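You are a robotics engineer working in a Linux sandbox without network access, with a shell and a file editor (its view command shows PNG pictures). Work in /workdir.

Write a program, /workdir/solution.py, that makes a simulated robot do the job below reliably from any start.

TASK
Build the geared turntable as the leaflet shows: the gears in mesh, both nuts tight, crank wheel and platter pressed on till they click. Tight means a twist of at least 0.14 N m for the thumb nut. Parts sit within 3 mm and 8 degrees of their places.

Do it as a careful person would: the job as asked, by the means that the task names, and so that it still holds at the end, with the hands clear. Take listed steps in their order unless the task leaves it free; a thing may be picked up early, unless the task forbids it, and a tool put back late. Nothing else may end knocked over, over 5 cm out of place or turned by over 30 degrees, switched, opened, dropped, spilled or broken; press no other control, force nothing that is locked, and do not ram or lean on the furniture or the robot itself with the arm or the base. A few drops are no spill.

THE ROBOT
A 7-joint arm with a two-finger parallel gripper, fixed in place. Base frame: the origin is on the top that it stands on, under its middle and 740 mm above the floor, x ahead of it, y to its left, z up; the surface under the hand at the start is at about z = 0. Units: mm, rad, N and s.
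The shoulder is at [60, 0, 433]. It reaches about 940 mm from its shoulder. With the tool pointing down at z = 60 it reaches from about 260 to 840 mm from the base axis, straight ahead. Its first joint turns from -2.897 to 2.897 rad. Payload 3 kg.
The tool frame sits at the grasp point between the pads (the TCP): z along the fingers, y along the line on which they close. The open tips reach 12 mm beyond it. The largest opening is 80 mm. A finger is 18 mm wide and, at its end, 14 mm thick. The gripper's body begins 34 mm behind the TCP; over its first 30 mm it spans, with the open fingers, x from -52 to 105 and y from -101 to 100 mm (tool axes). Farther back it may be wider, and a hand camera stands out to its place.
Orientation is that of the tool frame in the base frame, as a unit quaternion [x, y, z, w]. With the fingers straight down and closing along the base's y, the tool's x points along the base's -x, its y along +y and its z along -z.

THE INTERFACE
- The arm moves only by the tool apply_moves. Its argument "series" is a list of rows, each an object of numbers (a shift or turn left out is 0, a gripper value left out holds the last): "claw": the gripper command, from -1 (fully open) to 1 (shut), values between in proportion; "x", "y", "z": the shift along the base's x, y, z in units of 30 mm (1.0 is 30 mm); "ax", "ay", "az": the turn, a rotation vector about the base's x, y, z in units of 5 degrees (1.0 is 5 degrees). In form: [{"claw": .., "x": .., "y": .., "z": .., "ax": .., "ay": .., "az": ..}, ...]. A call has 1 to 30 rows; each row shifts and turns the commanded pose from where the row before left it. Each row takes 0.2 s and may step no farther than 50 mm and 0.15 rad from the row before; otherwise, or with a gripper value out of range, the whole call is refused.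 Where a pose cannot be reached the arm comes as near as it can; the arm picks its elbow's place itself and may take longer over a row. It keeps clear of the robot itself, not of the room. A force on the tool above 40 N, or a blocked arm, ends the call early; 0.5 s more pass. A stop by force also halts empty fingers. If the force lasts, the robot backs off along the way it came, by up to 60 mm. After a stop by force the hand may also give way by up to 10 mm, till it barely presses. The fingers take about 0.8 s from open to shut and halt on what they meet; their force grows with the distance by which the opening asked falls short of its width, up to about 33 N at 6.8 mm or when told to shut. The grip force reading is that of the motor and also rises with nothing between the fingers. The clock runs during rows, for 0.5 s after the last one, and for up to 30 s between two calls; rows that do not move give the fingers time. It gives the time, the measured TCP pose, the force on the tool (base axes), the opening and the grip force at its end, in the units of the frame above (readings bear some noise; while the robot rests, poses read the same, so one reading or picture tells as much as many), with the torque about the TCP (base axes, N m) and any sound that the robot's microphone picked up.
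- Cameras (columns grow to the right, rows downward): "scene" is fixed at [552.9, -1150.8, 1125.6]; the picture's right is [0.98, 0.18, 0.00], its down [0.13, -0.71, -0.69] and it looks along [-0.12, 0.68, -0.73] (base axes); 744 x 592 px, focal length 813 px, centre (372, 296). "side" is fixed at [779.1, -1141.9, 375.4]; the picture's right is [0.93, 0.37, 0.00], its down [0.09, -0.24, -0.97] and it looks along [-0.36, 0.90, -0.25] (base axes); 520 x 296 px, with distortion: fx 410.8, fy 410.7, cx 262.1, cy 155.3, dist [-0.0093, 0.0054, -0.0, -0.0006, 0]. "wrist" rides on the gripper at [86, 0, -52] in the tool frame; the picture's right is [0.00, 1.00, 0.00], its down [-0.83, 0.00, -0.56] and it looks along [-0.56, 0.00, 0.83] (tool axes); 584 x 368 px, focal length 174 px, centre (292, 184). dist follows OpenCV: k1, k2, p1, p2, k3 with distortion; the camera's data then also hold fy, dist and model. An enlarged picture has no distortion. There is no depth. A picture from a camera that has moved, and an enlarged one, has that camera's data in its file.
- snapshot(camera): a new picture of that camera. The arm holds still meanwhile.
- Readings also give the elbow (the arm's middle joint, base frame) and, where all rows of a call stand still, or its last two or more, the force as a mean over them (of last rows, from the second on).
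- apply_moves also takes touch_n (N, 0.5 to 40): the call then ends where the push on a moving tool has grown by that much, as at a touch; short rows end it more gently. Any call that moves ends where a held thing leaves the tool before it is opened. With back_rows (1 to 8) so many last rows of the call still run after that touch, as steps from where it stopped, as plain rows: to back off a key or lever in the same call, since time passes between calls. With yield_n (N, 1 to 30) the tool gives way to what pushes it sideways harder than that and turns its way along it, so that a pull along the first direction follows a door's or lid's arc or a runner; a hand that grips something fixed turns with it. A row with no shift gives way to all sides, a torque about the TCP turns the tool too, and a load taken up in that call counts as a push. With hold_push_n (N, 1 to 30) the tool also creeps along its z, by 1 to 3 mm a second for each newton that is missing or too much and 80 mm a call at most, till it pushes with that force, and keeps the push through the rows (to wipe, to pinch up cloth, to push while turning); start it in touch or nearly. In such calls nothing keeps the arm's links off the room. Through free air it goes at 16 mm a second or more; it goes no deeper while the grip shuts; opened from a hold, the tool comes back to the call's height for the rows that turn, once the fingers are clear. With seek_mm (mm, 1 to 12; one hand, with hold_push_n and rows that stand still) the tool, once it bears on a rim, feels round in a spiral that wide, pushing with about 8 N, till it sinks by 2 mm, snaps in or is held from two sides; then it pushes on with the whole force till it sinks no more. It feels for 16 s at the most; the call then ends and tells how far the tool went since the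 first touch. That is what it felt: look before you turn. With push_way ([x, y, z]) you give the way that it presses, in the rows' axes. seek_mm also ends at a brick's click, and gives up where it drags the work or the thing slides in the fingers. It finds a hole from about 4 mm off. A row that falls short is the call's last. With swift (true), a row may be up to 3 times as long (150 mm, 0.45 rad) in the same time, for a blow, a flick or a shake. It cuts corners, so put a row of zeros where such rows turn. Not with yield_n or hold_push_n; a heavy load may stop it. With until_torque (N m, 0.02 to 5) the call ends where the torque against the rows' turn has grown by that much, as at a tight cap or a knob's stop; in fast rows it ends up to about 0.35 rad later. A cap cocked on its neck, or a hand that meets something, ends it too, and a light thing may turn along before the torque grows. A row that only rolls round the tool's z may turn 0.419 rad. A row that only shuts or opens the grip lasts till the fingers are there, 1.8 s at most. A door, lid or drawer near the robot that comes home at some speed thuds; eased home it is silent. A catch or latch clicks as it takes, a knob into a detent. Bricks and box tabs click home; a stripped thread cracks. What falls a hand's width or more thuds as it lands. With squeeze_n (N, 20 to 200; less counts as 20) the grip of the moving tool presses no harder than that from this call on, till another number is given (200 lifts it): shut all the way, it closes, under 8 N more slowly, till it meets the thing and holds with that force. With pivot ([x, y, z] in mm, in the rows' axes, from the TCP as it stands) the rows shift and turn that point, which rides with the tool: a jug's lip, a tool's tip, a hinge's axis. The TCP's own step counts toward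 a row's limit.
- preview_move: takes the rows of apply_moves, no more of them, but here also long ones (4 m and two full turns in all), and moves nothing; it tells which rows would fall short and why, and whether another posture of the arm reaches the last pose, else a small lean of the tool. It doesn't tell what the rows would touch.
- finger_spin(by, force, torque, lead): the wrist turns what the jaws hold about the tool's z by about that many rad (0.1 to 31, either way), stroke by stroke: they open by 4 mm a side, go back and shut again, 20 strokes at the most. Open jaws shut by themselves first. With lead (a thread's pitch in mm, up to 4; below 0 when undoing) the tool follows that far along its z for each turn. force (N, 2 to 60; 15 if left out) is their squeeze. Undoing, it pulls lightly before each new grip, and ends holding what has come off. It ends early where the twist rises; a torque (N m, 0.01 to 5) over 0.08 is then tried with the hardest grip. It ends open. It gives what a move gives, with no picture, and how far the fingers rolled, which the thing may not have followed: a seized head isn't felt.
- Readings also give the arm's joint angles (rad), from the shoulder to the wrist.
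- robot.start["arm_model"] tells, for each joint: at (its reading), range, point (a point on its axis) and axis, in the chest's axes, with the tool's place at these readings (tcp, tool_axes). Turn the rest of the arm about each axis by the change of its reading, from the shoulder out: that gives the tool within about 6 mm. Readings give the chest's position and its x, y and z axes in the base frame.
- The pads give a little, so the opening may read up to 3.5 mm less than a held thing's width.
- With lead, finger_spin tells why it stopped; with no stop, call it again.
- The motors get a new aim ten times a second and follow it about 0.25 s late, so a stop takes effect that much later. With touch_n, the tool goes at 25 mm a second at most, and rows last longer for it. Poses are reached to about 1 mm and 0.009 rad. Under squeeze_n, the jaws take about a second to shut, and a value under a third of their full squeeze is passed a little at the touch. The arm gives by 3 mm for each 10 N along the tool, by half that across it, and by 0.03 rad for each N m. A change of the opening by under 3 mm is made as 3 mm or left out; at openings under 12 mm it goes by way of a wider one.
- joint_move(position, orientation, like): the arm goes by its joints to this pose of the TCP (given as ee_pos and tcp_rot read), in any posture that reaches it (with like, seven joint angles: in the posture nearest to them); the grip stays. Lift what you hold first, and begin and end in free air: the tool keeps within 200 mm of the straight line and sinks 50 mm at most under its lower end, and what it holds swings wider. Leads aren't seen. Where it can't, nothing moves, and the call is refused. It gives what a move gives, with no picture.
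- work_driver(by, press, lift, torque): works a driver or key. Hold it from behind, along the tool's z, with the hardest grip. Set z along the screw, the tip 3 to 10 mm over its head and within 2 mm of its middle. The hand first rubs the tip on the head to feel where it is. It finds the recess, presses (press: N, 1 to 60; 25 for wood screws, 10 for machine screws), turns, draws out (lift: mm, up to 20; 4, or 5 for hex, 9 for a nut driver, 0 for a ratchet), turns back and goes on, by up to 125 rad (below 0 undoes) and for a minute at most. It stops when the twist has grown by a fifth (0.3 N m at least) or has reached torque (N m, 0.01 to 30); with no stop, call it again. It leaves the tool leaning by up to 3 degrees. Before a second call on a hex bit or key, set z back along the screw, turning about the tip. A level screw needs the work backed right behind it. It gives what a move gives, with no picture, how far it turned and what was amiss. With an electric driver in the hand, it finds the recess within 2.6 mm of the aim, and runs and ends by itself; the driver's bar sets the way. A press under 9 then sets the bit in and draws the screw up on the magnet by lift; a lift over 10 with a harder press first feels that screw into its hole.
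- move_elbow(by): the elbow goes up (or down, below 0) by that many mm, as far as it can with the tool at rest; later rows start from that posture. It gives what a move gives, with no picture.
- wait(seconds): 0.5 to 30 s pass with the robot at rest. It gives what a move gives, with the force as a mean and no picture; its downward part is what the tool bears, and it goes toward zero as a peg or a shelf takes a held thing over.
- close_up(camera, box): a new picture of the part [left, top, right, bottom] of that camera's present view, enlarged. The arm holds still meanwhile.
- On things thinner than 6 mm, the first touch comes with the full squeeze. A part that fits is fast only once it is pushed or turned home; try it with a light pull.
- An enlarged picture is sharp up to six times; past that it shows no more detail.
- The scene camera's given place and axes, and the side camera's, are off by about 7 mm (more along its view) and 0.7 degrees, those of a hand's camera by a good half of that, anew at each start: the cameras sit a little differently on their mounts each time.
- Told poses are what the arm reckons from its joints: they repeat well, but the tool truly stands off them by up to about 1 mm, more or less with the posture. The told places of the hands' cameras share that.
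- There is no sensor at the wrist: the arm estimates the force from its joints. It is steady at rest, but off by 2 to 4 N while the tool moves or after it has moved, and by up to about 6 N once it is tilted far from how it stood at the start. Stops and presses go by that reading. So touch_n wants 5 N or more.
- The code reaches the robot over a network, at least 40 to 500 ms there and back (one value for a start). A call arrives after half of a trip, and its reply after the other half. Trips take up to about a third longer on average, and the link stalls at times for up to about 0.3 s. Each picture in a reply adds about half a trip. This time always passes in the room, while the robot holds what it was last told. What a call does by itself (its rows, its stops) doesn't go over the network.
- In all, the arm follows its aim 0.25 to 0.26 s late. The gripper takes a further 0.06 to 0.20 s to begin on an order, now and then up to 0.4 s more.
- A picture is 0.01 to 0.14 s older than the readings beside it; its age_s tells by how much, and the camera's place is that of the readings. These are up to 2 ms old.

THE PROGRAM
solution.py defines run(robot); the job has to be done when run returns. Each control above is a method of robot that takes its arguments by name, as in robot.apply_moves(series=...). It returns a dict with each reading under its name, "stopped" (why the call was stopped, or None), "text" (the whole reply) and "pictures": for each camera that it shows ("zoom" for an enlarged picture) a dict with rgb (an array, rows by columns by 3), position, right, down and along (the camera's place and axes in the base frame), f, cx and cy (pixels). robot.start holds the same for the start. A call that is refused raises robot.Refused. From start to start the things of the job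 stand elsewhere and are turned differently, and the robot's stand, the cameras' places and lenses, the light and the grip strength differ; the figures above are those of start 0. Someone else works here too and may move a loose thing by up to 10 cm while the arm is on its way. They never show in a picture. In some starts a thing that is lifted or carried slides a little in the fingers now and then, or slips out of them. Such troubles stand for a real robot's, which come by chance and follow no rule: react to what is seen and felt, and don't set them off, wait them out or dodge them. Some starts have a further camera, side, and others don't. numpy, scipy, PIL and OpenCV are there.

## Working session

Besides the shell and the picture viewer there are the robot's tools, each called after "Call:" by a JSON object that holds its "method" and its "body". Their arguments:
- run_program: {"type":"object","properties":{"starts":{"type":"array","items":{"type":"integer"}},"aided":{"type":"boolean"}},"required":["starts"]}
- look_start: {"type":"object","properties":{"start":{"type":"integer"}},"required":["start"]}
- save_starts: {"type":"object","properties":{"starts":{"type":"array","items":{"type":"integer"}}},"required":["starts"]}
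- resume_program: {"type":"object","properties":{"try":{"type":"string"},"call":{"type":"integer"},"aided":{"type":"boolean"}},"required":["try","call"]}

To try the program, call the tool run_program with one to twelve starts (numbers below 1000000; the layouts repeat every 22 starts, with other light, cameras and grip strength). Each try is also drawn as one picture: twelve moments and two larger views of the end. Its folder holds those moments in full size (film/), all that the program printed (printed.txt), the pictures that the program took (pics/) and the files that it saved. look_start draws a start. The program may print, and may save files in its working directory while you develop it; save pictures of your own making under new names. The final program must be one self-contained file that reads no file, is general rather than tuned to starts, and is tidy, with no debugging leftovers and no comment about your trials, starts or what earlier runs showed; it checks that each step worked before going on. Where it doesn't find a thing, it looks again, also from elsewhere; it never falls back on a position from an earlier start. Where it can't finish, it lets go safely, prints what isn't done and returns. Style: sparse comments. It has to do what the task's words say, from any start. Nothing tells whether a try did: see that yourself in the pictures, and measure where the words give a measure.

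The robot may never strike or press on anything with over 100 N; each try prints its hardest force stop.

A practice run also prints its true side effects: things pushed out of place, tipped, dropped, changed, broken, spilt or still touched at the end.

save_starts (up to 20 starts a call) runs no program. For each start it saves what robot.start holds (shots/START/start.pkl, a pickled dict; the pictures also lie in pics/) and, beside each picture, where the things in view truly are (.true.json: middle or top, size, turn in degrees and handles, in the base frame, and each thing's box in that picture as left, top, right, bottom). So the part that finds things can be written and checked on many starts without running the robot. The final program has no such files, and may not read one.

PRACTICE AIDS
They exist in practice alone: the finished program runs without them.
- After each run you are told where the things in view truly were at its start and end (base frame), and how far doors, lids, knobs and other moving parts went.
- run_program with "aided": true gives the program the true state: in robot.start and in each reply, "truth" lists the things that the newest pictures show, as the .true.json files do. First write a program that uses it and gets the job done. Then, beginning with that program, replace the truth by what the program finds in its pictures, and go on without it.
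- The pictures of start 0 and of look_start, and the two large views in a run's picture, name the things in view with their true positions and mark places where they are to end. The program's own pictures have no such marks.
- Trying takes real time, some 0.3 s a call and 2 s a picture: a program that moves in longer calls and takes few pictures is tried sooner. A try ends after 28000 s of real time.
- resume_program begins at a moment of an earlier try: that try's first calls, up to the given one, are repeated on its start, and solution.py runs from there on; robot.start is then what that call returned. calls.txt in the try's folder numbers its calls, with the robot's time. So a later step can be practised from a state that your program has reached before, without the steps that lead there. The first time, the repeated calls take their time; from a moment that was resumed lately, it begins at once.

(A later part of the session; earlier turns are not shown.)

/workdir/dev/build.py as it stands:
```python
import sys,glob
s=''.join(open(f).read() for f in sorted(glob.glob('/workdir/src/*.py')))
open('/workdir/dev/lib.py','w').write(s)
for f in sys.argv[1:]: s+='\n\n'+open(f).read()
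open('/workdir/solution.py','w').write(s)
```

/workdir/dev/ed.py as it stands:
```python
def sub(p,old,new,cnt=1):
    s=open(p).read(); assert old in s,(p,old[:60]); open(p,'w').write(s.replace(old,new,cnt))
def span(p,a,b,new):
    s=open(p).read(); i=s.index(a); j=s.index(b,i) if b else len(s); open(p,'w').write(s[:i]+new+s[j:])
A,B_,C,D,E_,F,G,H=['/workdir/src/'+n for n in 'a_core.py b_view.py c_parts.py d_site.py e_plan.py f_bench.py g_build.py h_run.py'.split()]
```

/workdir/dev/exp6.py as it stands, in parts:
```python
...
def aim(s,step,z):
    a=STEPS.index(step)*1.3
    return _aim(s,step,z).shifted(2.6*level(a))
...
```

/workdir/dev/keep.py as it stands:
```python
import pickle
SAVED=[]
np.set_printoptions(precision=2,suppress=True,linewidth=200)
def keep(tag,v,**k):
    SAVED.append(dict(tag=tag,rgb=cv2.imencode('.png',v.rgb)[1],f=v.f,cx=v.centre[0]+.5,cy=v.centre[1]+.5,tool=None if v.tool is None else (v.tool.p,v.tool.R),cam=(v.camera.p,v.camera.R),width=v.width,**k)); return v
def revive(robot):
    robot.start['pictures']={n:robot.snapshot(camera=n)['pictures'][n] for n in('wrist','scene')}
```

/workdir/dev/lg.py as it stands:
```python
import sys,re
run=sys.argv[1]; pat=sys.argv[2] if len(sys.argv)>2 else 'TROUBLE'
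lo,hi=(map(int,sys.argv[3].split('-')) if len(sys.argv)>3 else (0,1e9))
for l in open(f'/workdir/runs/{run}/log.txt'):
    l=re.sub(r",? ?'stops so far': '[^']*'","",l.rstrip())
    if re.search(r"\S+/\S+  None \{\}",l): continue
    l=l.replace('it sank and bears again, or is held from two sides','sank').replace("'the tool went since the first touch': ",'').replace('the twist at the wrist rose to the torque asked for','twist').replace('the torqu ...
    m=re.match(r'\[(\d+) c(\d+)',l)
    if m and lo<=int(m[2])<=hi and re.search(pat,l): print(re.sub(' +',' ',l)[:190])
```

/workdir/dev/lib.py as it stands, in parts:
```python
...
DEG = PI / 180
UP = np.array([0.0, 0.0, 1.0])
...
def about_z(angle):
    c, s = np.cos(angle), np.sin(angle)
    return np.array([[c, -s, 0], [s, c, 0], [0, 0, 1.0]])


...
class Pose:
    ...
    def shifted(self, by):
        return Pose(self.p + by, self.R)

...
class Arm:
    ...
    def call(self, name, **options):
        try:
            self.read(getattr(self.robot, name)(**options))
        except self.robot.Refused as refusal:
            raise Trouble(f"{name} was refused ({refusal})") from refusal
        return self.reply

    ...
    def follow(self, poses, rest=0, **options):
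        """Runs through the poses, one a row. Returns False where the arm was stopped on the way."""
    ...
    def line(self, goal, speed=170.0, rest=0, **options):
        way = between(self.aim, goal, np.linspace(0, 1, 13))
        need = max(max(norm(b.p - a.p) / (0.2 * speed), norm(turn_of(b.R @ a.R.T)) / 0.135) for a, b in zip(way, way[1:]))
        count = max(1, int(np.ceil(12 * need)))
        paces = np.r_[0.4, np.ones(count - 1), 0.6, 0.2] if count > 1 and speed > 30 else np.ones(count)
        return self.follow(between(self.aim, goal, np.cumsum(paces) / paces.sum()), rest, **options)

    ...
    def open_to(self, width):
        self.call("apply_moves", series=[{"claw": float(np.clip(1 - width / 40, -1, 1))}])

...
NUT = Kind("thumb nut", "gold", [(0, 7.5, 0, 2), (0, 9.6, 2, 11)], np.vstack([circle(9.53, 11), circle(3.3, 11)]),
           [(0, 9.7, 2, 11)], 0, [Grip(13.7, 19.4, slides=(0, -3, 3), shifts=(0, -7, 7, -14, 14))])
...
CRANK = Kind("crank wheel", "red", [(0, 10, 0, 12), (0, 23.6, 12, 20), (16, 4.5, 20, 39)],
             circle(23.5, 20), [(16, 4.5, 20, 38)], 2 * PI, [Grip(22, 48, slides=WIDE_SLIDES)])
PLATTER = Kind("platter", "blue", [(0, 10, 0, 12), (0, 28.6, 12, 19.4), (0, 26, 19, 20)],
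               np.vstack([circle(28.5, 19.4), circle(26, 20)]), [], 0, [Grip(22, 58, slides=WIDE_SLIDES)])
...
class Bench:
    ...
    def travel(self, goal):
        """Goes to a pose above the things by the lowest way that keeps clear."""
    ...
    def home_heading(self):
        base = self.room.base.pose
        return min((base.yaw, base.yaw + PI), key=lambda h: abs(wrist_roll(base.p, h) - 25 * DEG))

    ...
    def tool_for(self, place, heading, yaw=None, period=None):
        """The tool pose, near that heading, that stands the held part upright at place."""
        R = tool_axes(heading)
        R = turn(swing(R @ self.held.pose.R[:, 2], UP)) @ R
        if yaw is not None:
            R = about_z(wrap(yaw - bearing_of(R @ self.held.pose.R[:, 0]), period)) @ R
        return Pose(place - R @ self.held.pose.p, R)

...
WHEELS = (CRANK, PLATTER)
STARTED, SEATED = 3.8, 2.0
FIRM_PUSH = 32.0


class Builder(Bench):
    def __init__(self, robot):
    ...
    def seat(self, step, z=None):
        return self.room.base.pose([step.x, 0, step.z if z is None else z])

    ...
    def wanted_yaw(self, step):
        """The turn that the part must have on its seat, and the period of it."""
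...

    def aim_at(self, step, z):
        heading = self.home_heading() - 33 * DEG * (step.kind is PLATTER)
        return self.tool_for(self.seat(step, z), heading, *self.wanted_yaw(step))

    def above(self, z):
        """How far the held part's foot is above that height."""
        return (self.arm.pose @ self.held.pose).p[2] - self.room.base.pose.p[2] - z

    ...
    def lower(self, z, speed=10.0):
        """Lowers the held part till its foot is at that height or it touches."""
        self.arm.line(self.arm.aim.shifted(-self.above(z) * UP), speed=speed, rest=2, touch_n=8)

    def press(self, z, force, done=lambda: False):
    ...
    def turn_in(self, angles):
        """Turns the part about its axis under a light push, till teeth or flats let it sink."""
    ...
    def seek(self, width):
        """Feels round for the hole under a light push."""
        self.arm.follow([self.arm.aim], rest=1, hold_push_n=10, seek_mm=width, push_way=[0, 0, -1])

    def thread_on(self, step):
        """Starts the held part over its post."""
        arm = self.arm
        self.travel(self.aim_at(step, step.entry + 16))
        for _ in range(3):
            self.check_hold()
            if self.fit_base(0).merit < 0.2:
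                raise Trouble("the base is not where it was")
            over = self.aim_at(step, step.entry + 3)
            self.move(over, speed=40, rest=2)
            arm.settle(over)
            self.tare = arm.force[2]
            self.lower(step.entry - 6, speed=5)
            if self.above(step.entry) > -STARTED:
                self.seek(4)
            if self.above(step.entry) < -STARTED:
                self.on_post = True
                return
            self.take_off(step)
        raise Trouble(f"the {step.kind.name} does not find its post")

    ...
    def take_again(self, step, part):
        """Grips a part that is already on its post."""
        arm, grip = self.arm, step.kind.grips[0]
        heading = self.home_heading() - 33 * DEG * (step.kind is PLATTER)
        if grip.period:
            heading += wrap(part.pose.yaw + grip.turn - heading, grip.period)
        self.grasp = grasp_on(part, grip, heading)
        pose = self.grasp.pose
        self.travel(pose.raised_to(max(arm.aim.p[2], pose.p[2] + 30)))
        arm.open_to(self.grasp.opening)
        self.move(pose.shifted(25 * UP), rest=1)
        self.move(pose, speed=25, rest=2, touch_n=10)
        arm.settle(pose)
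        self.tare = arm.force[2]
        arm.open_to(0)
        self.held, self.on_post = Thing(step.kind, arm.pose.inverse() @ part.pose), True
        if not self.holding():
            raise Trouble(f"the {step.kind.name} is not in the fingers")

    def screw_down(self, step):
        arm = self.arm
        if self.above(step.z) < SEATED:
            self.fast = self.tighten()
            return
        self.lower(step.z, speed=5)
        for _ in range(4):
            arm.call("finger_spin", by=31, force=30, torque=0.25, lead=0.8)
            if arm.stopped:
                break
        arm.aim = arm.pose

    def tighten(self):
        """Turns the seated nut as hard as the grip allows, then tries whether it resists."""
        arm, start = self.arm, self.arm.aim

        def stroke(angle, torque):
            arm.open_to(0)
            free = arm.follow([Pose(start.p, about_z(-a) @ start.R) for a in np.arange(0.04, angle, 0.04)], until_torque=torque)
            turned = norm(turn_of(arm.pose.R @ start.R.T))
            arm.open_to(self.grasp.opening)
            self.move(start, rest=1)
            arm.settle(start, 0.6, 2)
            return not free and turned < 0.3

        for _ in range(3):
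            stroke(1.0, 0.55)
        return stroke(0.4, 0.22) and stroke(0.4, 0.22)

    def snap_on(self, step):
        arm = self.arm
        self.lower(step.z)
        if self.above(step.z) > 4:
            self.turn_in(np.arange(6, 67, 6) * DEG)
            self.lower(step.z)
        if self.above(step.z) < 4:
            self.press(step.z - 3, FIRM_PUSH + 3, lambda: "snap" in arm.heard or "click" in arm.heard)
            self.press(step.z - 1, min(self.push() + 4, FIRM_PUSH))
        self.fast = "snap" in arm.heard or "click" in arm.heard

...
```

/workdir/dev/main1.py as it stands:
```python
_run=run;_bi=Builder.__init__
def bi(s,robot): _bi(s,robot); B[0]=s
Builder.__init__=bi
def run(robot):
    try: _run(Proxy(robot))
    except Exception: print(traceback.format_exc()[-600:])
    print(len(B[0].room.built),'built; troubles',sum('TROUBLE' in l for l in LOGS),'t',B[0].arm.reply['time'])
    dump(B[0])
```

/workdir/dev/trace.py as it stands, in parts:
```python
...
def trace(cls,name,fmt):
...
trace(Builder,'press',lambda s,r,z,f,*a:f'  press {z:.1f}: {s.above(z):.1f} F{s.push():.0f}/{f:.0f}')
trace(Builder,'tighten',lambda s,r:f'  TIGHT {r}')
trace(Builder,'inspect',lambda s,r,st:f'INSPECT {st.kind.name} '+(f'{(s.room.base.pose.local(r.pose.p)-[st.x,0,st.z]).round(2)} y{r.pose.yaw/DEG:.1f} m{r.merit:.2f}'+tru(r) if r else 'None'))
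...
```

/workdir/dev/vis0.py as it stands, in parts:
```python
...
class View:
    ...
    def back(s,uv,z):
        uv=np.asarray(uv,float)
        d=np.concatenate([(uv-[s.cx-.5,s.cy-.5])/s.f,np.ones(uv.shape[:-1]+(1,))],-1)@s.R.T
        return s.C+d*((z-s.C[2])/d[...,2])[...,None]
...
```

```bash
cd /workdir; grep -n -m3 "stops so far" runs/029_start0/log.txt | cut -c1-200; sed -n '186,190p' runs/029_start0/calls.txt;  python3 dev/lg.py 029_start6 'press|lower|LINEUP|ASIDE|preview' 0-600 | grep -v "line/lower" | cut -c1-120 | head -60
```

```text
26:[195 c157 v64]    seek/g  row 2: the force on the tool passed its limit at 40 N (the readings are from after the stop) {'the tool went since the first touch': [-1.0, -2.6, -2.2], 'stops so far': '1
28:[197 c158 v64]    line/move  None {'stops so far': '1, the hardest at 40 N'} p[ 468.1 -214.3   84.7] F[-1. -1. -2.] w16.8
31:[200 c161 v66]    line/move  None {'stops so far': '1, the hardest at 40 N'} p[ 468.5 -211.1   72.2] F[-2. -0.  1.] w16.8
186 245.2 s apply_moves
187 246.9 s apply_moves
188 248.0 s apply_moves
189 249.4 s apply_moves
190 250.9 s apply_moves
[128 c104 v68] LINEUP thrust bearing [617. 2.8 -1. ] t[0. 0.] y0.0 m0.82 lean0 plainTrue Terr[ 0. -0.2 -1.5] y117 t0
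[160 c120 v73] lower 37: 5.4 F1
[172 c122 v73] lower 10: 27.0 F3
[199 c137 v73] press 10.0: 0.1 F16/32
[220 c158 v81] LINEUP thrust bearing [642.8 138.1 -1. ] t[0. 0.] y0.0 m0.79 lean0 plainTrue Terr[-0.2 0.1 -1.5] y-21 t0
[258 c178 v86] lower 49: 5.6 F2
[273 c180 v86] lower 10: 38.0 F2
[305 c198 v86] press 10.0: -0.5 F19/32
[329 c219 v93] LINEUP short spacer [646.2 68.6 -0.9] t[0. 0.] y0.0 m0.90 lean0 plainTrue Terr[ 0.2 -0.4 -0.9] y88 t0
[366 c239 v98] lower 49: 4.8 F-1
[375 c241 v98] lower 10: 0.0 F1
[375 c241 v98] press 10.0: 0.0 F1/12
[397 c259 v103] LINEUP long spacer [515.7 164.4 -1. ] t[0. 0.] y0.0 m0.90 lean0 plainTrue Terr[-0.3 -0.6 -1.5] y168 t0
[436 c280 v108] lower 37: 5.2 F2
[442 c282 v108] lower 10: 0.2 F-1
[442 c282 v108] press 10.0: 0.2 F-1/12
[467 c300 v113] preview would fall short: row 20 (row 20: joint 6 at its end (1 is at the shoulder); short by 5.0 mm and
[467 c301 v113] preview would fall short: row 20 (row 20: joint 6 at its end (1 is at the shoulder); short by 5.0 mm and
[467 c302 v113] preview would fall short: row 20 (row 20: joint 6 at its end (1 is at the shoulder); short by 5.0 mm and
[467 c303 v113] preview would fall short: row 20 (row 20: joint 6 at its end (1 is at the shoulder); short by 5.0 mm and
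[467 c304 v113] preview would fall short: row 20 (row 20: joint 6 at its end (1 is at the shoulder); short by 5.0 mm and
[467 c305 v113] preview would fall short: row 20 (row 20: joint 6 at its end (1 is at the shoulder); short by 5.0 mm and
[467 c306 v113] preview would fall short: row 20 (row 20: joint 6 at its end (1 is at the shoulder); short by 5.0 mm and
[467 c307 v113] preview would fall short: row 20 (row 20: joint 6 at its end (1 is at the shoulder); short by 5.0 mm and
[467 c308 v113] preview would fall short: row 20 (row 20: joint 6 at its end (1 is at the shoulder); short by 5.0 mm and
[467 c309 v113] preview would fall short: row 20 (row 20: joint 6 at its end (1 is at the shoulder); short by 5.0 mm and
[467 c310 v113] preview would fall short: row 20 (row 20: joint 6 at its end (1 is at the shoulder); short by 5.0 mm and
[483 c317 v115] LINEUP drive gear [254.1 102.3 -0.9] t[0. 0.] y32.2 m0.84 lean10 plainFalse Terr[ 0.1 0.3 -1.4] y152 t0
[516 c335 v118] ASIDE
[521 c341 v120] LINEUP drive gear [432.4 104.9 -0.9] t[0. 0.] y19.7 m0.81 lean0 plainTrue Terr[ 0.4 -0.1 -1.4] y140 t0
[561 c364 v125] lower 37: 5.6 F0
[571 c366 v125] lower 17: -0.1 F1
[571 c366 v125] press 17.0: -0.1 F1/12
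[592 c384 v130] LINEUP double gear [329.6 200.6 -1.1] t[0. 0.] y11.8 m0.84 lean0 plainTrue Terr[ 0.6 -0.4 -1.6] y72 t0
[630 c405 v135] lower 49: 5.6 F2
[639 c407 v135] lower 17: -0.6 F2
[639 c407 v135] press 17.0: -0.6 F2/12
[660 c426 v141] LINEUP double gear [326.2 96.4 -1.1] t[0. 0.] y21.4 m0.82 lean0 plainTrue Terr[ 0.2 0.4 -1.6] y-9 t0
[696 c445 v146] lower 49: 5.0 F3
[704 c447 v146] lower 26: -0.7 F1
[704 c447 v146] press 26.0: -0.7 F1/12
[726 c465 v151] LINEUP platter gear [351.6 284.4 -1.1] t[0. 0.] y50.2 m0.82 lean0 plainTrue Terr[-0.4 0.4 -1.6] y-70 t0
[760 c483 v156] lower 37: 5.7 F1
[769 c485 v156] lower 35: -0.4 F2
[769 c485 v156] press 35.0: -0.4 F2/12
[791 c504 v162] LINEUP pillar [557.8 6.1 -1.1] t[0. 0.] y0.0 m0.87 lean0 plainTrue Terr[-0.2 0.1 -1.6] y-156 t0
[824 c521 v167] lower 58: 5.0 F1
[833 c523 v167] lower 10: -0.2 F0
[833 c523 v167] press 10.0: -0.2 F0/12
[856 c541 v172] LINEUP pillar [813.7 348.9 -1.1] t[0. 0.] y0.0 m0.87 lean25 plainFalse Terr[ 0.7 -0.1 -1.6] y-176 t0
[890 c560 v175] ASIDE
[896 c567 v177] LINEUP pillar [730.4 171.8 -1. ] t[0. 0.] y-11.2 m0.90 lean0 plainTrue Terr[ 0.4 -0.2 -1.5] y172 t0
[926 c583 v182] lower 58: 5.2 F1
[936 c585 v182] lower 10: -0.6 F2
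[936 c585 v182] press 10.0: -0.6 F2/12
```

```bash
cd /workdir; python3 - <<'E'
import sys; sys.path.insert(0,'dev')
from ed import *
sub(G,"FIRM_PUSH = 32.0\n","FIRM_PUSH = 32.0\nTIGHT = 0.14\nHEX_SWEEP = np.arange(6, 67, 6) * DEG\n")
sub(G,'''    def aim_at(self, step, z):
        heading = self.home_heading() - 33 * DEG * (step.kind is PLATTER)
        return self.tool_for(self.seat(step, z), heading, *self.wanted_yaw(step))
''','''    def heading_for(self, kind):
        """Leaves the wrist room for the turns that this part needs."""
        return self.home_heading() + {NUT: 35, CRANK: -33, PLATTER: -33}.get(kind, 0) * DEG

    def aim_at(self, step, z):
        return self.tool_for(self.seat(step, z), self.heading_for(step.kind), *self.wanted_yaw(step))
''')
sub(G,'''        self.arm.line(self.arm.aim.shifted(-self.above(z) * UP), speed=speed, rest=2, touch_n=8)
''','''        if self.above(z) > 0.3:
            self.arm.line(self.arm.aim.shifted(-self.above(z) * UP), speed=speed, rest=2, touch_n=8)
''')
sub(G,'''            if self.above(step.entry) > -STARTED:
                self.seek(4)
''','''            for sense in (1, -1):
                if step.kind in WHEELS and self.above(step.entry) > -STARTED:
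                    self.turn_in(sense * HEX_SWEEP)
                    self.lower(step.entry - 6, speed=5)
                if sense > 0 and self.above(step.entry) > -STARTED:
                    self.seek(4)
''')
sub(G,"        heading = self.home_heading() - 33 * DEG * (step.kind is PLATTER)\n        if grip.period:","        heading = self.heading_for(step.kind)\n        if grip.period:")
sub(G,"        pose = self.grasp.pose\n        self.travel(pose.raised_to","        pose = self.grasp.pose.shifted(UP * (step.kind is NUT))\n        self.travel(pose.raised_to")
sub(G,"self.turn_in(np.arange(6, 67, 6) * DEG)","self.turn_in(HEX_SWEEP)")
span(G,"    def screw_down(self, step):","    def snap_on(",'''    def screw_down(self, step):
        arm = self.arm
        self.fast = self.above(step.z) < SEATED + 1 and self.tighten()
        if not self.fast:
            self.lower(step.z + 1, speed=5)
            for _ in range(3):
                arm.call("finger_spin", by=31, force=30, torque=0.25, lead=0.8)
                arm.aim = arm.pose
                if arm.stopped or self.above(step.z) < -0.7:
                    break

    def stroke(self):
        """Turns the nut with the hardest grip; gives the mean twist, less that of the open hand on its way back."""
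        arm, start, angles, means = self.arm, self.arm.aim, np.linspace(0, 1.4, 15), []
        for width, way in ((0, angles[1:]), (self.grasp.opening, angles[-2::-1])):
            arm.open_to(width)
            twists = []
            for angle in way:
                arm.follow([Pose(start.p, about_z(-angle) @ start.R)])
                twists.append(arm.reply["torque"][2])
            means.append(np.mean(twists))
        return means[0] - means[1]

    def tighten(self):
        """Whether the seated nut bears the twist asked for; one reading is too noisy to tell."""
        self.stroke()
        twists = [self.stroke()]
        while len(twists) < 8:
            doubt = 0.06 / np.sqrt(len(twists))
            if np.mean(twists) - doubt > TIGHT or np.mean(twists) + doubt < TIGHT:
                break
            twists.append(self.stroke())
        return np.mean(twists) > TIGHT

''')
sub('dev/trace.py',"trace(Builder,'tighten'","trace(Builder,'stroke',lambda s,r:f'  STROKE {r:.2f} z{s.arm.pose.p[2]}')\ntrace(Builder,'turn_in',lambda s,r,a:f'  TURNIN foot{s.above(0):.1f}')\ntrace(Builder,'tighten'")
E
python3 dev/build.py dev/keep.py dev/trace.py dev/main1.py; python3 -c "import solution"
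```

```text
(no output)
```

Call:
{"method": "run_program", "body": {"starts": [1,2,3,4,5,7,8,9,10,11,12,13], "aided": true}}

```text
start 1: the program ran to its end; ended at 7321 s after 6993 calls; force stops 0; side effects: none; picture: runs/030_start1/film.png
truly, at the start (base frame, mm): thrust bearing middle [560.0, -518.0, 4.0], turned -53.0 degrees; bridge pillar middle [654.0, -109.0, 18.0], turned -90.0 degrees; thrust bearing middle [822.0, -196.0, 4.0], turned -132.0 degrees; bridge pillar middle [784.0, -286.0, 18.0], turned -55.0 degrees; short spacer middle [444.0, -277.0, 8.0], turned -171.0 degrees; long spacer middle [547.0, 6.0, 13.0], turned 116.0 degrees; drive gear middle [335.0, -166.0, 24.0], turned -89.0 degrees; double gear middle [505.0, 45.0, 9.0], turned 34.0 degrees; double gear middle [490.0, -336.0, 9.0], turned -15.0 degrees; platter gear middle [242.0, 109.0, 15.0], turned -62.0 degrees; gear bridge middle [567.0, -114.0, 15.0], turned -49.0 degrees; thumb nut middle [728.0, -266.0, 6.0], turned 8.0 degrees; thumb nut middle [733.0, -149.0, 6.0], turned -179.0 degrees; crank wheel middle [314.0, -313.0, 20.0], turned -136.0 degrees; platter middle [755.0, -451.0, 10.0], turned -33.0 degrees; turntable base middle [516.0, -191.0, 32.0], turned -45.0 degrees
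truly, at the end (base frame, mm): thrust bearing middle [479.0, -148.0, 13.0], turned -23.0 degrees; bridge pillar middle [451.0, -122.0, 27.0], turned -98.0 degrees; thrust bearing middle [505.0, -174.0, 14.0], turned 159.0 degrees; bridge pillar middle [585.0, -251.0, 27.0], turned -67.0 degrees; short spacer middle [531.0, -199.0, 18.0], turned -150.0 degrees; long spacer middle [558.0, -224.0, 22.0], turned 94.0 degrees; drive gear middle [478.0, -148.0, 40.0], turned -82.0 degrees; double gear middle [531.0, -199.0, 34.0], turned 17.0 degrees; double gear middle [505.0, -174.0, 26.0], turned 11.0 degrees; platter gear middle [558.0, -224.0, 49.0], turned -110.0 degrees; gear bridge middle [518.0, -187.0, 47.0], turned -44.0 degrees; thumb nut middle [585.0, -251.0, 56.0], turned -24.0 degrees; thumb nut middle [451.0, -122.0, 56.0], turned 128.0 degrees; crank wheel middle [478.0, -148.0, 74.0], turned -142.0 degrees; platter middle [558.0, -224.0, 63.0], turned -53.0 degrees; turntable base middle [518.0, -187.0, 32.0], turned -44.0 degrees
The turntable is built.
15 built; troubles 5 t 7320.8

start 2: the program ran to its end; ended at 1675 s after 1289 calls; force stops 0; side effects: none; picture: runs/030_start2/film.png
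truly, at the start (base frame, mm): thrust bearing middle [313.0, -81.0, 4.0], turned -108.0 degrees; bridge pillar middle [344.0, 0.0, 18.0], turned 110.0 degrees; thrust bearing middle [285.0, 50.0, 4.0], turned -83.0 degrees; bridge pillar middle [286.0, 146.0, 18.0], turned -153.0 degrees; short spacer middle [497.0, 315.0, 8.0], turned -12.0 degrees; long spacer middle [486.0, -74.0, 13.0], turned -139.0 degrees; drive gear middle [470.0, 358.0, 24.0], turned -82.0 degrees; double gear middle [662.0, 469.0, 9.0], turned -55.0 degrees; double gear middle [422.0, 291.0, 9.0], turned -47.0 degrees; platter gear middle [764.0, 286.0, 15.0], turned -3.0 degrees; gear bridge middle [653.0, 154.0, 15.0], turned -127.0 degrees; thumb nut middle [392.0, 3.0, 6.0], turned -45.0 degrees; thumb nut middle [400.0, 191.0, 6.0], turned 145.0 degrees; crank wheel middle [570.0, 386.0, 20.0], turned -77.0 degrees; platter middle [431.0, 58.0, 10.0], turned 2.0 degrees; parts rest middle [653.0, 154.0, 6.0], turned -127.0 degrees
truly, at the end (base frame, mm): bridge pillar middle [617.0, 289.0, 27.0], turned 140.0 degrees; thrust bearing middle [565.0, 236.0, 13.0], turned -68.0 degrees; bridge pillar middle [485.0, 158.0, 27.0], turned -157.0 degrees; short spacer middle [538.0, 210.0, 18.0], turned -50.0 degrees; long spacer middle [512.0, 185.0, 22.0], turned -112.0 degrees; drive gear middle [590.0, 262.0, 40.0], turned -102.0 degrees; double gear middle [538.0, 210.0, 34.0], turned -87.0 degrees; double gear middle [564.0, 236.0, 25.0], turned -56.0 degrees; platter gear middle [512.0, 184.0, 49.0], turned 0.0 degrees; gear bridge middle [551.0, 223.0, 47.0], turned -135.0 degrees; thumb nut middle [485.0, 158.0, 56.0], turned -8.0 degrees; thumb nut middle [617.0, 288.0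, 56.0], turned 159.0 degrees; crank wheel middle [590.0, 262.0, 74.0], turned -101.0 degrees; platter middle [512.0, 184.0, 63.0], turned -4.0 degrees; turntable base middle [551.0, 223.0, 32.0], turned -135.0 degrees; parts rest middle [653.0, 154.0, 6.0], turned -127.0 degrees
The turntable is built.
15 built; troubles 1 t 1675.3

start 3: the program ran to its end; ended at 8079 s after 7545 calls; force stops 1, the hardest at 40 N; side effects: none; picture: runs/030_start3/film.png
truly, at the start (base frame, mm): thrust bearing middle [467.0, -394.0, 4.0], turned 87.0 degrees; bridge pillar middle [718.0, -199.0, 18.0], turned -133.0 degrees; thrust bearing middle [515.0, -353.0, 4.0], turned -66.0 degrees; bridge pillar middle [426.0, -218.0, 18.0], turned 104.0 degrees; short spacer middle [782.0, -292.0, 8.0], turned -63.0 degrees; long spacer middle [735.0, -403.0, 13.0], turned 34.0 degrees; drive gear middle [259.0, -65.0, 24.0], turned -56.0 degrees; double gear middle [473.0, -23.0, 9.0], turned 55.0 degrees; double gear middle [253.0, 33.0, 9.0], turned 153.0 degrees; platter gear middle [368.0, -9.0, 15.0], turned 68.0 degrees; gear bridge middle [616.0, -118.0, 15.0], turned -39.0 degrees; thumb nut middle [398.0, -259.0, 6.0], turned 3.0 degrees; thumb nut middle [518.0, -414.0, 6.0], turned 27.0 degrees; crank wheel middle [340.0, -150.0, 20.0], turned -160.0 degrees; platter middle [808.0, -368.0, 10.0], turned -129.0 degrees; turntable base middle [516.0, -191.0, 32.0], turned -45.0 degrees
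truly, at the end (base frame, mm): thrust bearing middle [485.0, -159.0, 13.0], turned 109.0 degrees; bridge pillar middle [586.0, -267.0, 27.0], turned 171.0 degrees; thrust bearing middle [510.0, -185.0, 14.0], turned -56.0 degrees; bridge pillar middle [459.0, -131.0, 27.0], turned 160.0 degrees; short spacer middle [534.0, -212.0, 18.0], turned -69.0 degrees; long spacer middle [559.0, -238.0, 22.0], turned 39.0 degrees; drive gear middle [485.0, -159.0, 40.0], turned -99.0 degrees; double gear middle [509.0, -186.0, 26.0], turned 90.0 degrees; double gear middle [534.0, -212.0, 34.0], turned 93.0 degrees; platter gear middle [559.0, -239.0, 49.0], turned 43.0 degrees; gear bridge middle [522.0, -199.0, 47.0], turned -47.0 degrees; thumb nut middle [458.0, -131.0, 56.0], turned -157.0 degrees; thumb nut middle [518.0, -414.0, 6.0], turned 27.0 degrees; crank wheel middle [340.0, -150.0, 20.0], turned -160.0 degrees; platter middle [808.0, -368.0, 10.0], turned -129.0 degrees; turntable base middle [522.0, -199.0, 32.0], turned -47.0 degrees
Stopped because there is no clear way. Not done: thumb nut, thumb nut, crank wheel, platter.
11 built; troubles 13 t 8078.8

start 4: the program ran to its end; ended at 474 s after 470 calls; force stops 0; side effects: none; picture: runs/030_start4/film.png
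truly, at the start (base frame, mm): thrust bearing middle [731.0, -339.0, 4.0], turned -1.0 degrees; bridge pillar middle [573.0, -148.0, 18.0], turned -139.0 degrees; thrust bearing middle [631.0, -371.0, 4.0], turned 168.0 degrees; bridge pillar middle [507.0, -411.0, 18.0], turned -15.0 degrees; short spacer middle [476.0, -281.0, 8.0], turned 75.0 degrees; long spacer middle [462.0, -472.0, 13.0], turned -113.0 degrees; drive gear middle [405.0, -118.0, 24.0], turned 97.0 degrees; double gear middle [302.0, -243.0, 9.0], turned 115.0 degrees; double gear middle [472.0, -76.0, 9.0], turned 134.0 degrees; platter gear middle [444.0, 21.0, 15.0], turned -74.0 degrees; gear bridge middle [599.0, -93.0, 15.0], turned -41.0 degrees; thumb nut middle [662.0, -412.0, 6.0], turned -105.0 degrees; thumb nut middle [699.0, -286.0, 6.0], turned -105.0 degrees; crank wheel middle [256.0, 20.0, 20.0], turned 20.0 degrees; platter middle [543.0, -561.0, 10.0], turned 128.0 degrees; parts rest middle [599.0, -93.0, 6.0], turned -41.0 degrees
truly, at the end (base frame, mm): thrust bearing middle [538.0, -213.0, 14.0], turned -1.0 degrees; bridge pillar middle [573.0, -148.0, 18.0], turned -139.0 degrees; thrust bearing middle [512.0, -187.0, 14.0], turned 175.0 degrees; bridge pillar middle [507.0, -411.0, 18.0], turned -15.0 degrees; short spacer middle [564.0, -239.0, 18.0], turned 120.0 degrees; long spacer middle [524.0, -387.0, 7.0], turned 141.0 degrees; drive gear middle [405.0, -118.0, 24.0], turned 97.0 degrees; double gear middle [302.0, -243.0, 9.0], turned 115.0 degrees; double gear middle [472.0, -76.0, 9.0], turned 134.0 degrees; platter gear middle [444.0, 21.0, 15.0], turned -74.0 degrees; gear bridge middle [599.0, -93.0, 15.0], turned -41.0 degrees; thumb nut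 middle [662.0, -412.0, 6.0], turned -105.0 degrees; thumb nut middle [699.0, -286.0, 6.0], turned -105.0 degrees; crank wheel middle [256.0, 20.0, 20.0], turned 20.0 degrees; platter middle [543.0, -561.0, 10.0], turned 128.0 degrees; turntable base middle [551.0, -226.0, 32.0], turned -45.0 degrees
Stopped because no long spacer is to be seen. Not done: long spacer, drive gear, double gear, double gear, platter gear, pillar, pillar, bridge, thumb nut, thumb nut, crank wheel, platter.
3 built; troubles 3 t 474.0

start 5: the program ran to its end; ended at 1608 s after 1333 calls; force stops 0; side effects: none; picture: runs/030_start5/film.png
truly, at the start (base frame, mm): thrust bearing middle [478.0, 57.0, 4.0], turned -6.0 degrees; bridge pillar middle [688.0, 122.0, 18.0], turned -10.0 degrees; thrust bearing middle [557.0, -31.0, 4.0], turned 87.0 degrees; bridge pillar middle [501.0, 4.0, 18.0], turned 9.0 degrees; short spacer middle [407.0, 7.0, 8.0], turned 89.0 degrees; long spacer middle [558.0, 33.0, 13.0], turned 63.0 degrees; drive gear middle [363.0, 279.0, 24.0], turned 65.0 degrees; double gear middle [277.0, 216.0, 9.0], turned -178.0 degrees; double gear middle [164.0, 270.0, 9.0], turned -142.0 degrees; platter gear middle [365.0, -71.0, 15.0], turned -37.0 degrees; gear bridge middle [523.0, 245.0, 15.0], turned 12.0 degrees; thumb nut middle [677.0, 66.0, 6.0], turned 52.0 degrees; thumb nut middle [828.0, 312.0, 6.0], turned -57.0 degrees; crank wheel middle [298.0, 68.0, 20.0], turned 70.0 degrees; platter middle [702.0, 265.0, 10.0], turned 5.0 degrees; turntable base middle [500.0, 130.0, 32.0], turned 0.0 degrees
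truly, at the end (base frame, mm): thrust bearing middle [480.0, 130.0, 14.0], turned 67.0 degrees; bridge pillar middle [591.0, 129.0, 27.0], turned -11.0 degrees; thrust bearing middle [443.0, 131.0, 13.0], turned 111.0 degrees; bridge pillar middle [405.0, 131.0, 27.0], turned 29.0 degrees; short spacer middle [516.0, 130.0, 18.0], turned 105.0 degrees; long spacer middle [552.0, 130.0, 22.0], turned 64.0 degrees; drive gear middle [443.0, 131.0, 40.0], turned 24.0 degrees; double gear middle [480.0, 130.0, 26.0], turned 142.0 degrees; double gear middle [516.0, 131.0, 34.0], turned -148.0 degrees; platter gear middle [552.0, 130.0, 49.0], turned -7.0 degrees; gear bridge middle [498.0, 130.0, 47.0], turned -1.0 degrees; thumb nut middle [405.0, 131.0, 56.0], turned 77.0 degrees; thumb nut middle [591.0, 130.0, 56.0], turned -127.0 degrees; crank wheel middle [443.0, 131.0, 74.0], turned 27.0 degrees; platter middle [552.0, 130.0, 63.0], turned -72.0 degrees; turntable base middle [498.0, 130.0, 32.0], turned 0.0 degrees
The turntable is built.
15 built; troubles 0 t 1607.7

start 7: the program ran to its end; ended at 1088 s after 997 calls; force stops 0; side effects: none; picture: runs/030_start7/film.png
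truly, at the start (base frame, mm): thrust bearing middle [163.0, 358.0, 4.0], turned -133.0 degrees; bridge pillar middle [106.0, 500.0, 18.0], turned 66.0 degrees; thrust bearing middle [351.0, 229.0, 4.0], turned 79.0 degrees; bridge pillar middle [261.0, 475.0, 18.0], turned -6.0 degrees; short spacer middle [330.0, 648.0, 8.0], turned 11.0 degrees; long spacer middle [108.0, 359.0, 13.0], turned -79.0 degrees; drive gear middle [583.0, 454.0, 24.0], turned 109.0 degrees; double gear middle [542.0, 520.0, 9.0], turned 133.0 degrees; double gear middle [620.0, 567.0, 9.0], turned -79.0 degrees; platter gear middle [429.0, 625.0, 15.0], turned -25.0 degrees; gear bridge middle [455.0, 369.0, 15.0], turned -153.0 degrees; thumb nut middle [21.0, 262.0, 6.0], turned 114.0 degrees; thumb nut middle [215.0, 493.0, 6.0], turned -80.0 degrees; crank wheel middle [334.0, 727.0, 20.0], turned 131.0 degrees; platter middle [279.0, 124.0, 10.0], turned 90.0 degrees; turntable base middle [339.0, 438.0, 32.0], turned -135.0 degrees
truly, at the end (base frame, mm): thrust bearing middle [377.0, 475.0, 14.0], turned -157.0 degrees; bridge pillar middle [106.0, 500.0, 18.0], turned 66.0 degrees; thrust bearing middle [351.0, 450.0, 14.0], turned 113.0 degrees; bridge pillar middle [261.0, 475.0, 18.0], turned -6.0 degrees; short spacer middle [324.0, 423.0, 18.0], turned 4.0 degrees; long spacer middle [298.0, 398.0, 22.0], turned -70.0 degrees; drive gear middle [377.0, 475.0, 41.0], turned 154.0 degrees; double gear middle [350.0, 449.0, 26.0], turned 163.0 degrees; double gear middle [424.0, 484.0, 18.0], turned -78.0 degrees; platter gear middle [429.0, 625.0, 15.0], turned -25.0 degrees; gear bridge middle [455.0, 369.0, 15.0], turned -153.0 degrees; thumb nut middle [21.0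, 262.0, 6.0], turned 114.0 degrees; thumb nut middle [215.0, 493.0, 6.0], turned -80.0 degrees; crank wheel middle [334.0, 727.0, 20.0], turned 131.0 degrees; platter middle [279.0, 124.0, 10.0], turned 90.0 degrees; leaflet middle [620.0, 278.0, 133.0], turned -138.0 degrees
Stopped because no double gear is to be seen. Not done: double gear, platter gear, pillar, pillar, bridge, thumb nut, thumb nut, crank wheel, platter.
6 built; troubles 4 t 1088.3

start 8: the program ran to its end; ended at 7577 s after 7309 calls; force stops 0; side effects: none; picture: runs/030_start8/film.png
truly, at the start (base frame, mm): thrust bearing middle [364.0, -41.0, 4.0], turned 14.0 degrees; bridge pillar middle [404.0, 140.0, 18.0], turned -57.0 degrees; thrust bearing middle [325.0, 75.0, 4.0], turned -53.0 degrees; bridge pillar middle [389.0, 319.0, 18.0], turned 27.0 degrees; short spacer middle [574.0, 110.0, 8.0], turned 98.0 degrees; long spacer middle [587.0, 163.0, 13.0], turned -108.0 degrees; drive gear middle [662.0, 567.0, 24.0], turned -130.0 degrees; double gear middle [495.0, 483.0, 9.0], turned -59.0 degrees; double gear middle [703.0, 407.0, 9.0], turned 37.0 degrees; platter gear middle [358.0, 417.0, 15.0], turned -17.0 degrees; gear bridge middle [538.0, 227.0, 15.0], turned -137.0 degrees; thumb nut middle [301.0, 116.0, 6.0], turned -7.0 degrees; thumb nut middle [317.0, 231.0, 6.0], turned -89.0 degrees; crank wheel middle [837.0, 340.0, 20.0], turned -148.0 degrees; platter middle [447.0, 66.0, 10.0], turned 96.0 degrees
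truly, at the end (base frame, mm): thrust bearing middle [517.0, 339.0, 13.0], turned 71.0 degrees; bridge pillar middle [413.0, 233.0, 27.0], turned -49.0 degrees; bridge pillar middle [543.0, 366.0, 27.0], turned -33.0 degrees; long spacer middle [440.0, 260.0, 22.0], turned -64.0 degrees; drive gear middle [517.0, 339.0, 40.0], turned -125.0 degrees; double gear middle [491.0, 312.0, 25.0], turned -86.0 degrees; double gear middle [465.0, 287.0, 34.0], turned 30.0 degrees; platter gear middle [440.0, 261.0, 49.0], turned -39.0 degrees; gear bridge middle [478.0, 300.0, 47.0], turned -134.0 degrees; thumb nut middle [413.0, 233.0, 56.0], turned 0.0 degrees; thumb nut middle [543.0, 366.0, 56.0], turned -115.0 degrees; crank wheel middle [517.0, 339.0, 74.0], turned -65.0 degrees; platter middle [440.0, 261.0, 63.0], turned 86.0 degrees; turntable base middle [478.0, 300.0, 32.0], turned -134.0 degrees; parts rest middle [544.0, 221.0, 6.0], turned -137.0 degrees; leaflet middle [674.0, 25.0, 133.0], turned -137.0 degrees
The turntable is built.
15 built; troubles 7 t 7576.9

start 9: the program ran to its end; ended at 7649 s after 7060 calls; force stops 0; side effects: none; picture: runs/030_start9/film.png
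truly, at the start (base frame, mm): thrust bearing middle [284.0, 242.0, 4.0], turned 8.0 degrees; bridge pillar middle [198.0, 178.0, 18.0], turned -99.0 degrees; thrust bearing middle [402.0, 139.0, 4.0], turned -89.0 degrees; bridge pillar middle [639.0, 249.0, 18.0], turned -175.0 degrees; short spacer middle [260.0, 75.0, 8.0], turned -173.0 degrees; long spacer middle [251.0, 113.0, 13.0], turned 26.0 degrees; drive gear middle [673.0, 94.0, 24.0], turned 121.0 degrees; double gear middle [746.0, 166.0, 9.0], turned 10.0 degrees; double gear middle [611.0, 385.0, 9.0], turned 159.0 degrees; platter gear middle [804.0, 290.0, 15.0], turned 159.0 degrees; gear bridge middle [498.0, 56.0, 15.0], turned 179.0 degrees; thumb nut middle [333.0, 185.0, 6.0], turned 11.0 degrees; thumb nut middle [244.0, 389.0, 6.0], turned 54.0 degrees; crank wheel middle [856.0, 10.0, 20.0], turned 97.0 degrees; platter middle [403.0, 337.0, 10.0], turned -12.0 degrees; turntable base middle [550.0, 170.0, 32.0], turned 180.0 degrees
truly, at the end (base frame, mm): thrust bearing middle [577.0, 172.0, 14.0], turned -27.0 degrees; bridge pillar middle [466.0, 181.0, 27.0], turned -133.0 degrees; thrust bearing middle [614.0, 169.0, 13.0], turned -93.0 degrees; bridge pillar middle [651.0, 166.0, 27.0], turned 152.0 degrees; short spacer middle [540.0, 174.0, 18.0], turned -149.0 degrees; long spacer middle [504.0, 177.0, 22.0], turned -18.0 degrees; drive gear middle [614.0, 168.0, 40.0], turned 124.0 degrees; double gear middle [541.0, 174.0, 34.0], turned -14.0 degrees; double gear middle [577.0, 172.0, 26.0], turned 132.0 degrees; platter gear middle [504.0, 178.0, 49.0], turned 129.0 degrees; gear bridge middle [559.0, 173.0, 47.0], turned 175.0 degrees; thumb nut middle [466.0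, 181.0, 56.0], turned -21.0 degrees; thumb nut middle [651.0, 166.0, 56.0], turned 16.0 degrees; crank wheel middle [614.0, 168.0, 74.0], turned 66.0 degrees; platter middle [504.0, 178.0, 63.0], turned -55.0 degrees; turntable base middle [559.0, 173.0, 32.0], turned 175.0 degrees
The turntable is built.
15 built; troubles 7 t 7648.8

start 10: the program ran to its end; ended at 1731 s after 1322 calls; force stops 0; side effects: none; picture: runs/030_start10/film.png
truly, at the start (base frame, mm): thrust bearing middle [707.0, 201.0, 4.0], turned 135.0 degrees; bridge pillar middle [650.0, 252.0, 18.0], turned -9.0 degrees; thrust bearing middle [764.0, 406.0, 4.0], turned 66.0 degrees; bridge pillar middle [682.0, 378.0, 18.0], turned -28.0 degrees; short spacer middle [453.0, 43.0, 8.0], turned -97.0 degrees; long spacer middle [549.0, 314.0, 13.0], turned -168.0 degrees; drive gear middle [595.0, 104.0, 24.0], turned -37.0 degrees; double gear middle [264.0, 243.0, 9.0], turned -35.0 degrees; double gear middle [480.0, 119.0, 9.0], turned 1.0 degrees; platter gear middle [392.0, 105.0, 15.0], turned -82.0 degrees; gear bridge middle [494.0, 384.0, 15.0], turned -7.0 degrees; thumb nut middle [826.0, 202.0, 6.0], turned -85.0 degrees; thumb nut middle [773.0, 46.0, 6.0], turned 173.0 degrees; crank wheel middle [306.0, 352.0, 20.0], turned 128.0 degrees; platter middle [766.0, 287.0, 10.0], turned 103.0 degrees; leaflet middle [469.0, 544.0, 133.0], turned -3.0 degrees
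truly, at the end (base frame, mm): thrust bearing middle [445.0, 228.0, 13.0], turned 156.0 degrees; bridge pillar middle [407.0, 229.0, 27.0], turned -3.0 degrees; thrust bearing middle [482.0, 228.0, 13.0], turned 7.0 degrees; bridge pillar middle [592.0, 227.0, 27.0], turned -7.0 degrees; short spacer middle [518.0, 228.0, 18.0], turned -73.0 degrees; long spacer middle [555.0, 228.0, 22.0], turned 139.0 degrees; drive gear middle [444.0, 228.0, 40.0], turned -8.0 degrees; double gear middle [518.0, 228.0, 34.0], turned -61.0 degrees; double gear middle [482.0, 228.0, 25.0], turned 26.0 degrees; platter gear middle [554.0, 227.0, 49.0], turned -81.0 degrees; gear bridge middle [500.0, 228.0, 47.0], turned -1.0 degrees; thumb nut middle [593.0, 227.0, 56.0], turned -75.0 degrees; thumb nut middle [407.0, 228.0, 56.0], turned -148.0 degrees; crank wheel middle [444.0, 228.0, 74.0], turned 54.0 degrees; platter middle [554.0, 227.0, 63.0], turned 94.0 degrees; turntable base middle [500.0, 228.0, 32.0], turned 0.0 degrees
The turntable is built.
15 built; troubles 0 t 1731.0

start 11: the program ran to its end; ended at 2369 s after 1206 calls; force stops 0; side effects: none; picture: runs/030_start11/film.png
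truly, at the start (base frame, mm): thrust bearing middle [653.0, 410.0, 4.0], turned -18.0 degrees; bridge pillar middle [618.0, 308.0, 18.0], turned -13.0 degrees; thrust bearing middle [442.0, 158.0, 4.0], turned 22.0 degrees; bridge pillar middle [741.0, 301.0, 18.0], turned 71.0 degrees; short spacer middle [392.0, 155.0, 8.0], turned -103.0 degrees; long spacer middle [690.0, 162.0, 13.0], turned -15.0 degrees; drive gear middle [251.0, 169.0, 24.0], turned 111.0 degrees; double gear middle [356.0, 12.0, 9.0], turned 179.0 degrees; double gear middle [244.0, 76.0, 9.0], turned 158.0 degrees; platter gear middle [225.0, 447.0, 15.0], turned 34.0 degrees; gear bridge middle [422.0, 373.0, 15.0], turned -22.0 degrees; thumb nut middle [616.0, 209.0, 6.0], turned -86.0 degrees; thumb nut middle [618.0, 252.0, 6.0], turned -105.0 degrees; crank wheel middle [402.0, 88.0, 20.0], turned 151.0 degrees; platter middle [749.0, 231.0, 10.0], turned 108.0 degrees; turntable base middle [450.0, 230.0, 32.0], turned 0.0 degrees
truly, at the end (base frame, mm): thrust bearing middle [431.0, 227.0, 13.0], turned -84.0 degrees; bridge pillar middle [357.0, 226.0, 27.0], turned -100.0 degrees; thrust bearing middle [395.0, 227.0, 13.0], turned 89.0 degrees; bridge pillar middle [542.0, 226.0, 27.0], turned 68.0 degrees; short spacer middle [467.0, 227.0, 18.0], turned -35.0 degrees; long spacer middle [504.0, 227.0, 22.0], turned 1.0 degrees; drive gear middle [394.0, 227.0, 40.0], turned 72.0 degrees; double gear middle [431.0, 226.0, 25.0], turned -166.0 degrees; double gear middle [468.0, 227.0, 34.0], turned 142.0 degrees; platter gear middle [504.0, 227.0, 49.0], turned -16.0 degrees; gear bridge middle [450.0, 226.0, 47.0], turned 0.0 degrees; thumb nut middle [356.0, 226.0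, 56.0], turned -25.0 degrees; thumb nut middle [542.0, 227.0, 56.0], turned -95.0 degrees; crank wheel middle [394.0, 227.0, 74.0], turned 132.0 degrees; platter middle [504.0, 227.0, 63.0], turned 101.0 degrees; turntable base middle [449.0, 226.0, 32.0], turned 0.0 degrees
The turntable is built.
15 built; troubles 0 t 2369.3

start 12: the program ran to its end; ended at 3510 s after 2130 calls; force stops 0; side effects: none; picture: runs/030_start12/film.png
truly, at the start (base frame, mm): thrust bearing middle [254.0, 765.0, 4.0], turned 83.0 degrees; bridge pillar middle [51.0, 792.0, 18.0], turned -92.0 degrees; thrust bearing middle [271.0, 538.0, 4.0], turned 79.0 degrees; bridge pillar middle [81.0, 760.0, 18.0], turned -59.0 degrees; short spacer middle [105.0, 654.0, 8.0], turned -166.0 degrees; long spacer middle [204.0, 588.0, 13.0], turned -42.0 degrees; drive gear middle [289.0, 155.0, 24.0], turned -28.0 degrees; double gear middle [53.0, 267.0, 9.0], turned 155.0 degrees; double gear middle [408.0, 294.0, 9.0], turned 163.0 degrees; platter gear middle [289.0, 245.0, 15.0], turned -155.0 degrees; gear bridge middle [52.0, 501.0, 15.0], turned 86.0 degrees; thumb nut middle [116.0, 610.0, 6.0], turned 139.0 degrees; thumb nut middle [364.0, 456.0, 6.0], turned -154.0 degrees; crank wheel middle [270.0, 405.0, 20.0], turned 137.0 degrees; platter middle [35.0, 651.0, 10.0], turned 93.0 degrees; leaflet middle [-145.0, 551.0, 133.0], turned 81.0 degrees
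truly, at the end (base frame, mm): thrust bearing middle [171.0, 430.0, 14.0], turned 70.0 degrees; bridge pillar middle [172.0, 541.0, 27.0], turned -128.0 degrees; thrust bearing middle [171.0, 393.0, 13.0], turned 155.0 degrees; bridge pillar middle [170.0, 355.0, 27.0], turned -72.0 degrees; short spacer middle [171.0, 467.0, 18.0], turned -175.0 degrees; long spacer middle [171.0, 503.0, 22.0], turned -43.0 degrees; drive gear middle [171.0, 393.0, 40.0], turned 8.0 degrees; double gear middle [171.0, 467.0, 34.0], turned -12.0 degrees; double gear middle [171.0, 430.0, 26.0], turned -161.0 degrees; platter gear middle [171.0, 503.0, 49.0], turned -104.0 degrees; gear bridge middle [171.0, 449.0, 47.0], turned 90.0 degrees; thumb nut middle [171.0, 541.0, 56.0], turned 128.0 degrees; thumb nut middle [171.0, 355.0, 56.0], turned -135.0 degrees; crank wheel middle [171.0, 393.0, 74.0], turned -177.0 degrees; platter middle [171.0, 503.0, 63.0], turned 15.0 degrees; turntable base middle [171.0, 448.0, 32.0], turned 90.0 degrees
The turntable is built.
15 built; troubles 2 t 3509.4

start 13: the program ran to its end; ended at 3335 s after 3004 calls; force stops 0; side effects: none; picture: runs/030_start13/film.png
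truly, at the start (base frame, mm): thrust bearing middle [613.0, 128.0, 4.0], turned -50.0 degrees; bridge pillar middle [723.0, 278.0, 18.0], turned -5.0 degrees; thrust bearing middle [702.0, 229.0, 4.0], turned 98.0 degrees; bridge pillar middle [686.0, 128.0, 18.0], turned 18.0 degrees; short spacer middle [618.0, 317.0, 8.0], turned -98.0 degrees; long spacer middle [683.0, -9.0, 13.0], turned 7.0 degrees; drive gear middle [519.0, 19.0, 24.0], turned 131.0 degrees; double gear middle [224.0, -12.0, 9.0], turned 128.0 degrees; double gear middle [240.0, 94.0, 9.0], turned -4.0 degrees; platter gear middle [194.0, 317.0, 15.0], turned 142.0 degrees; gear bridge middle [401.0, 308.0, 15.0], turned 1.0 degrees; thumb nut middle [776.0, 13.0, 6.0], turned -134.0 degrees; thumb nut middle [651.0, 81.0, 6.0], turned 112.0 degrees; crank wheel middle [252.0, 216.0, 20.0], turned -47.0 degrees; platter middle [772.0, 351.0, 10.0], turned 17.0 degrees; turntable base middle [450.0, 180.0, 32.0], turned 0.0 degrees
truly, at the end (base frame, mm): thrust bearing middle [393.0, 178.0, 13.0], turned -24.0 degrees; bridge pillar middle [541.0, 181.0, 27.0], turned -4.0 degrees; thrust bearing middle [430.0, 179.0, 13.0], turned 92.0 degrees; bridge pillar middle [355.0, 178.0, 27.0], turned 41.0 degrees; short spacer middle [466.0, 180.0, 18.0], turned -107.0 degrees; long spacer middle [503.0, 180.0, 22.0], turned 24.0 degrees; drive gear middle [392.0, 179.0, 40.0], turned 154.0 degrees; double gear middle [466.0, 180.0, 34.0], turned 137.0 degrees; double gear middle [430.0, 179.0, 25.0], turned -9.0 degrees; platter gear middle [502.0, 180.0, 49.0], turned 95.0 degrees; gear bridge middle [448.0, 179.0, 47.0], turned 1.0 degrees; thumb nut middle [541.0, 181.0, 56.0],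 turned -104.0 degrees; thumb nut middle [355.0, 178.0, 56.0], turned 132.0 degrees; crank wheel middle [392.0, 179.0, 74.0], turned -147.0 degrees; platter middle [502.0, 180.0, 63.0], turned -23.0 degrees; turntable base middle [448.0, 179.0, 32.0], turned 1.0 degrees
The turntable is built.
15 built; troubles 2 t 3334.8
```

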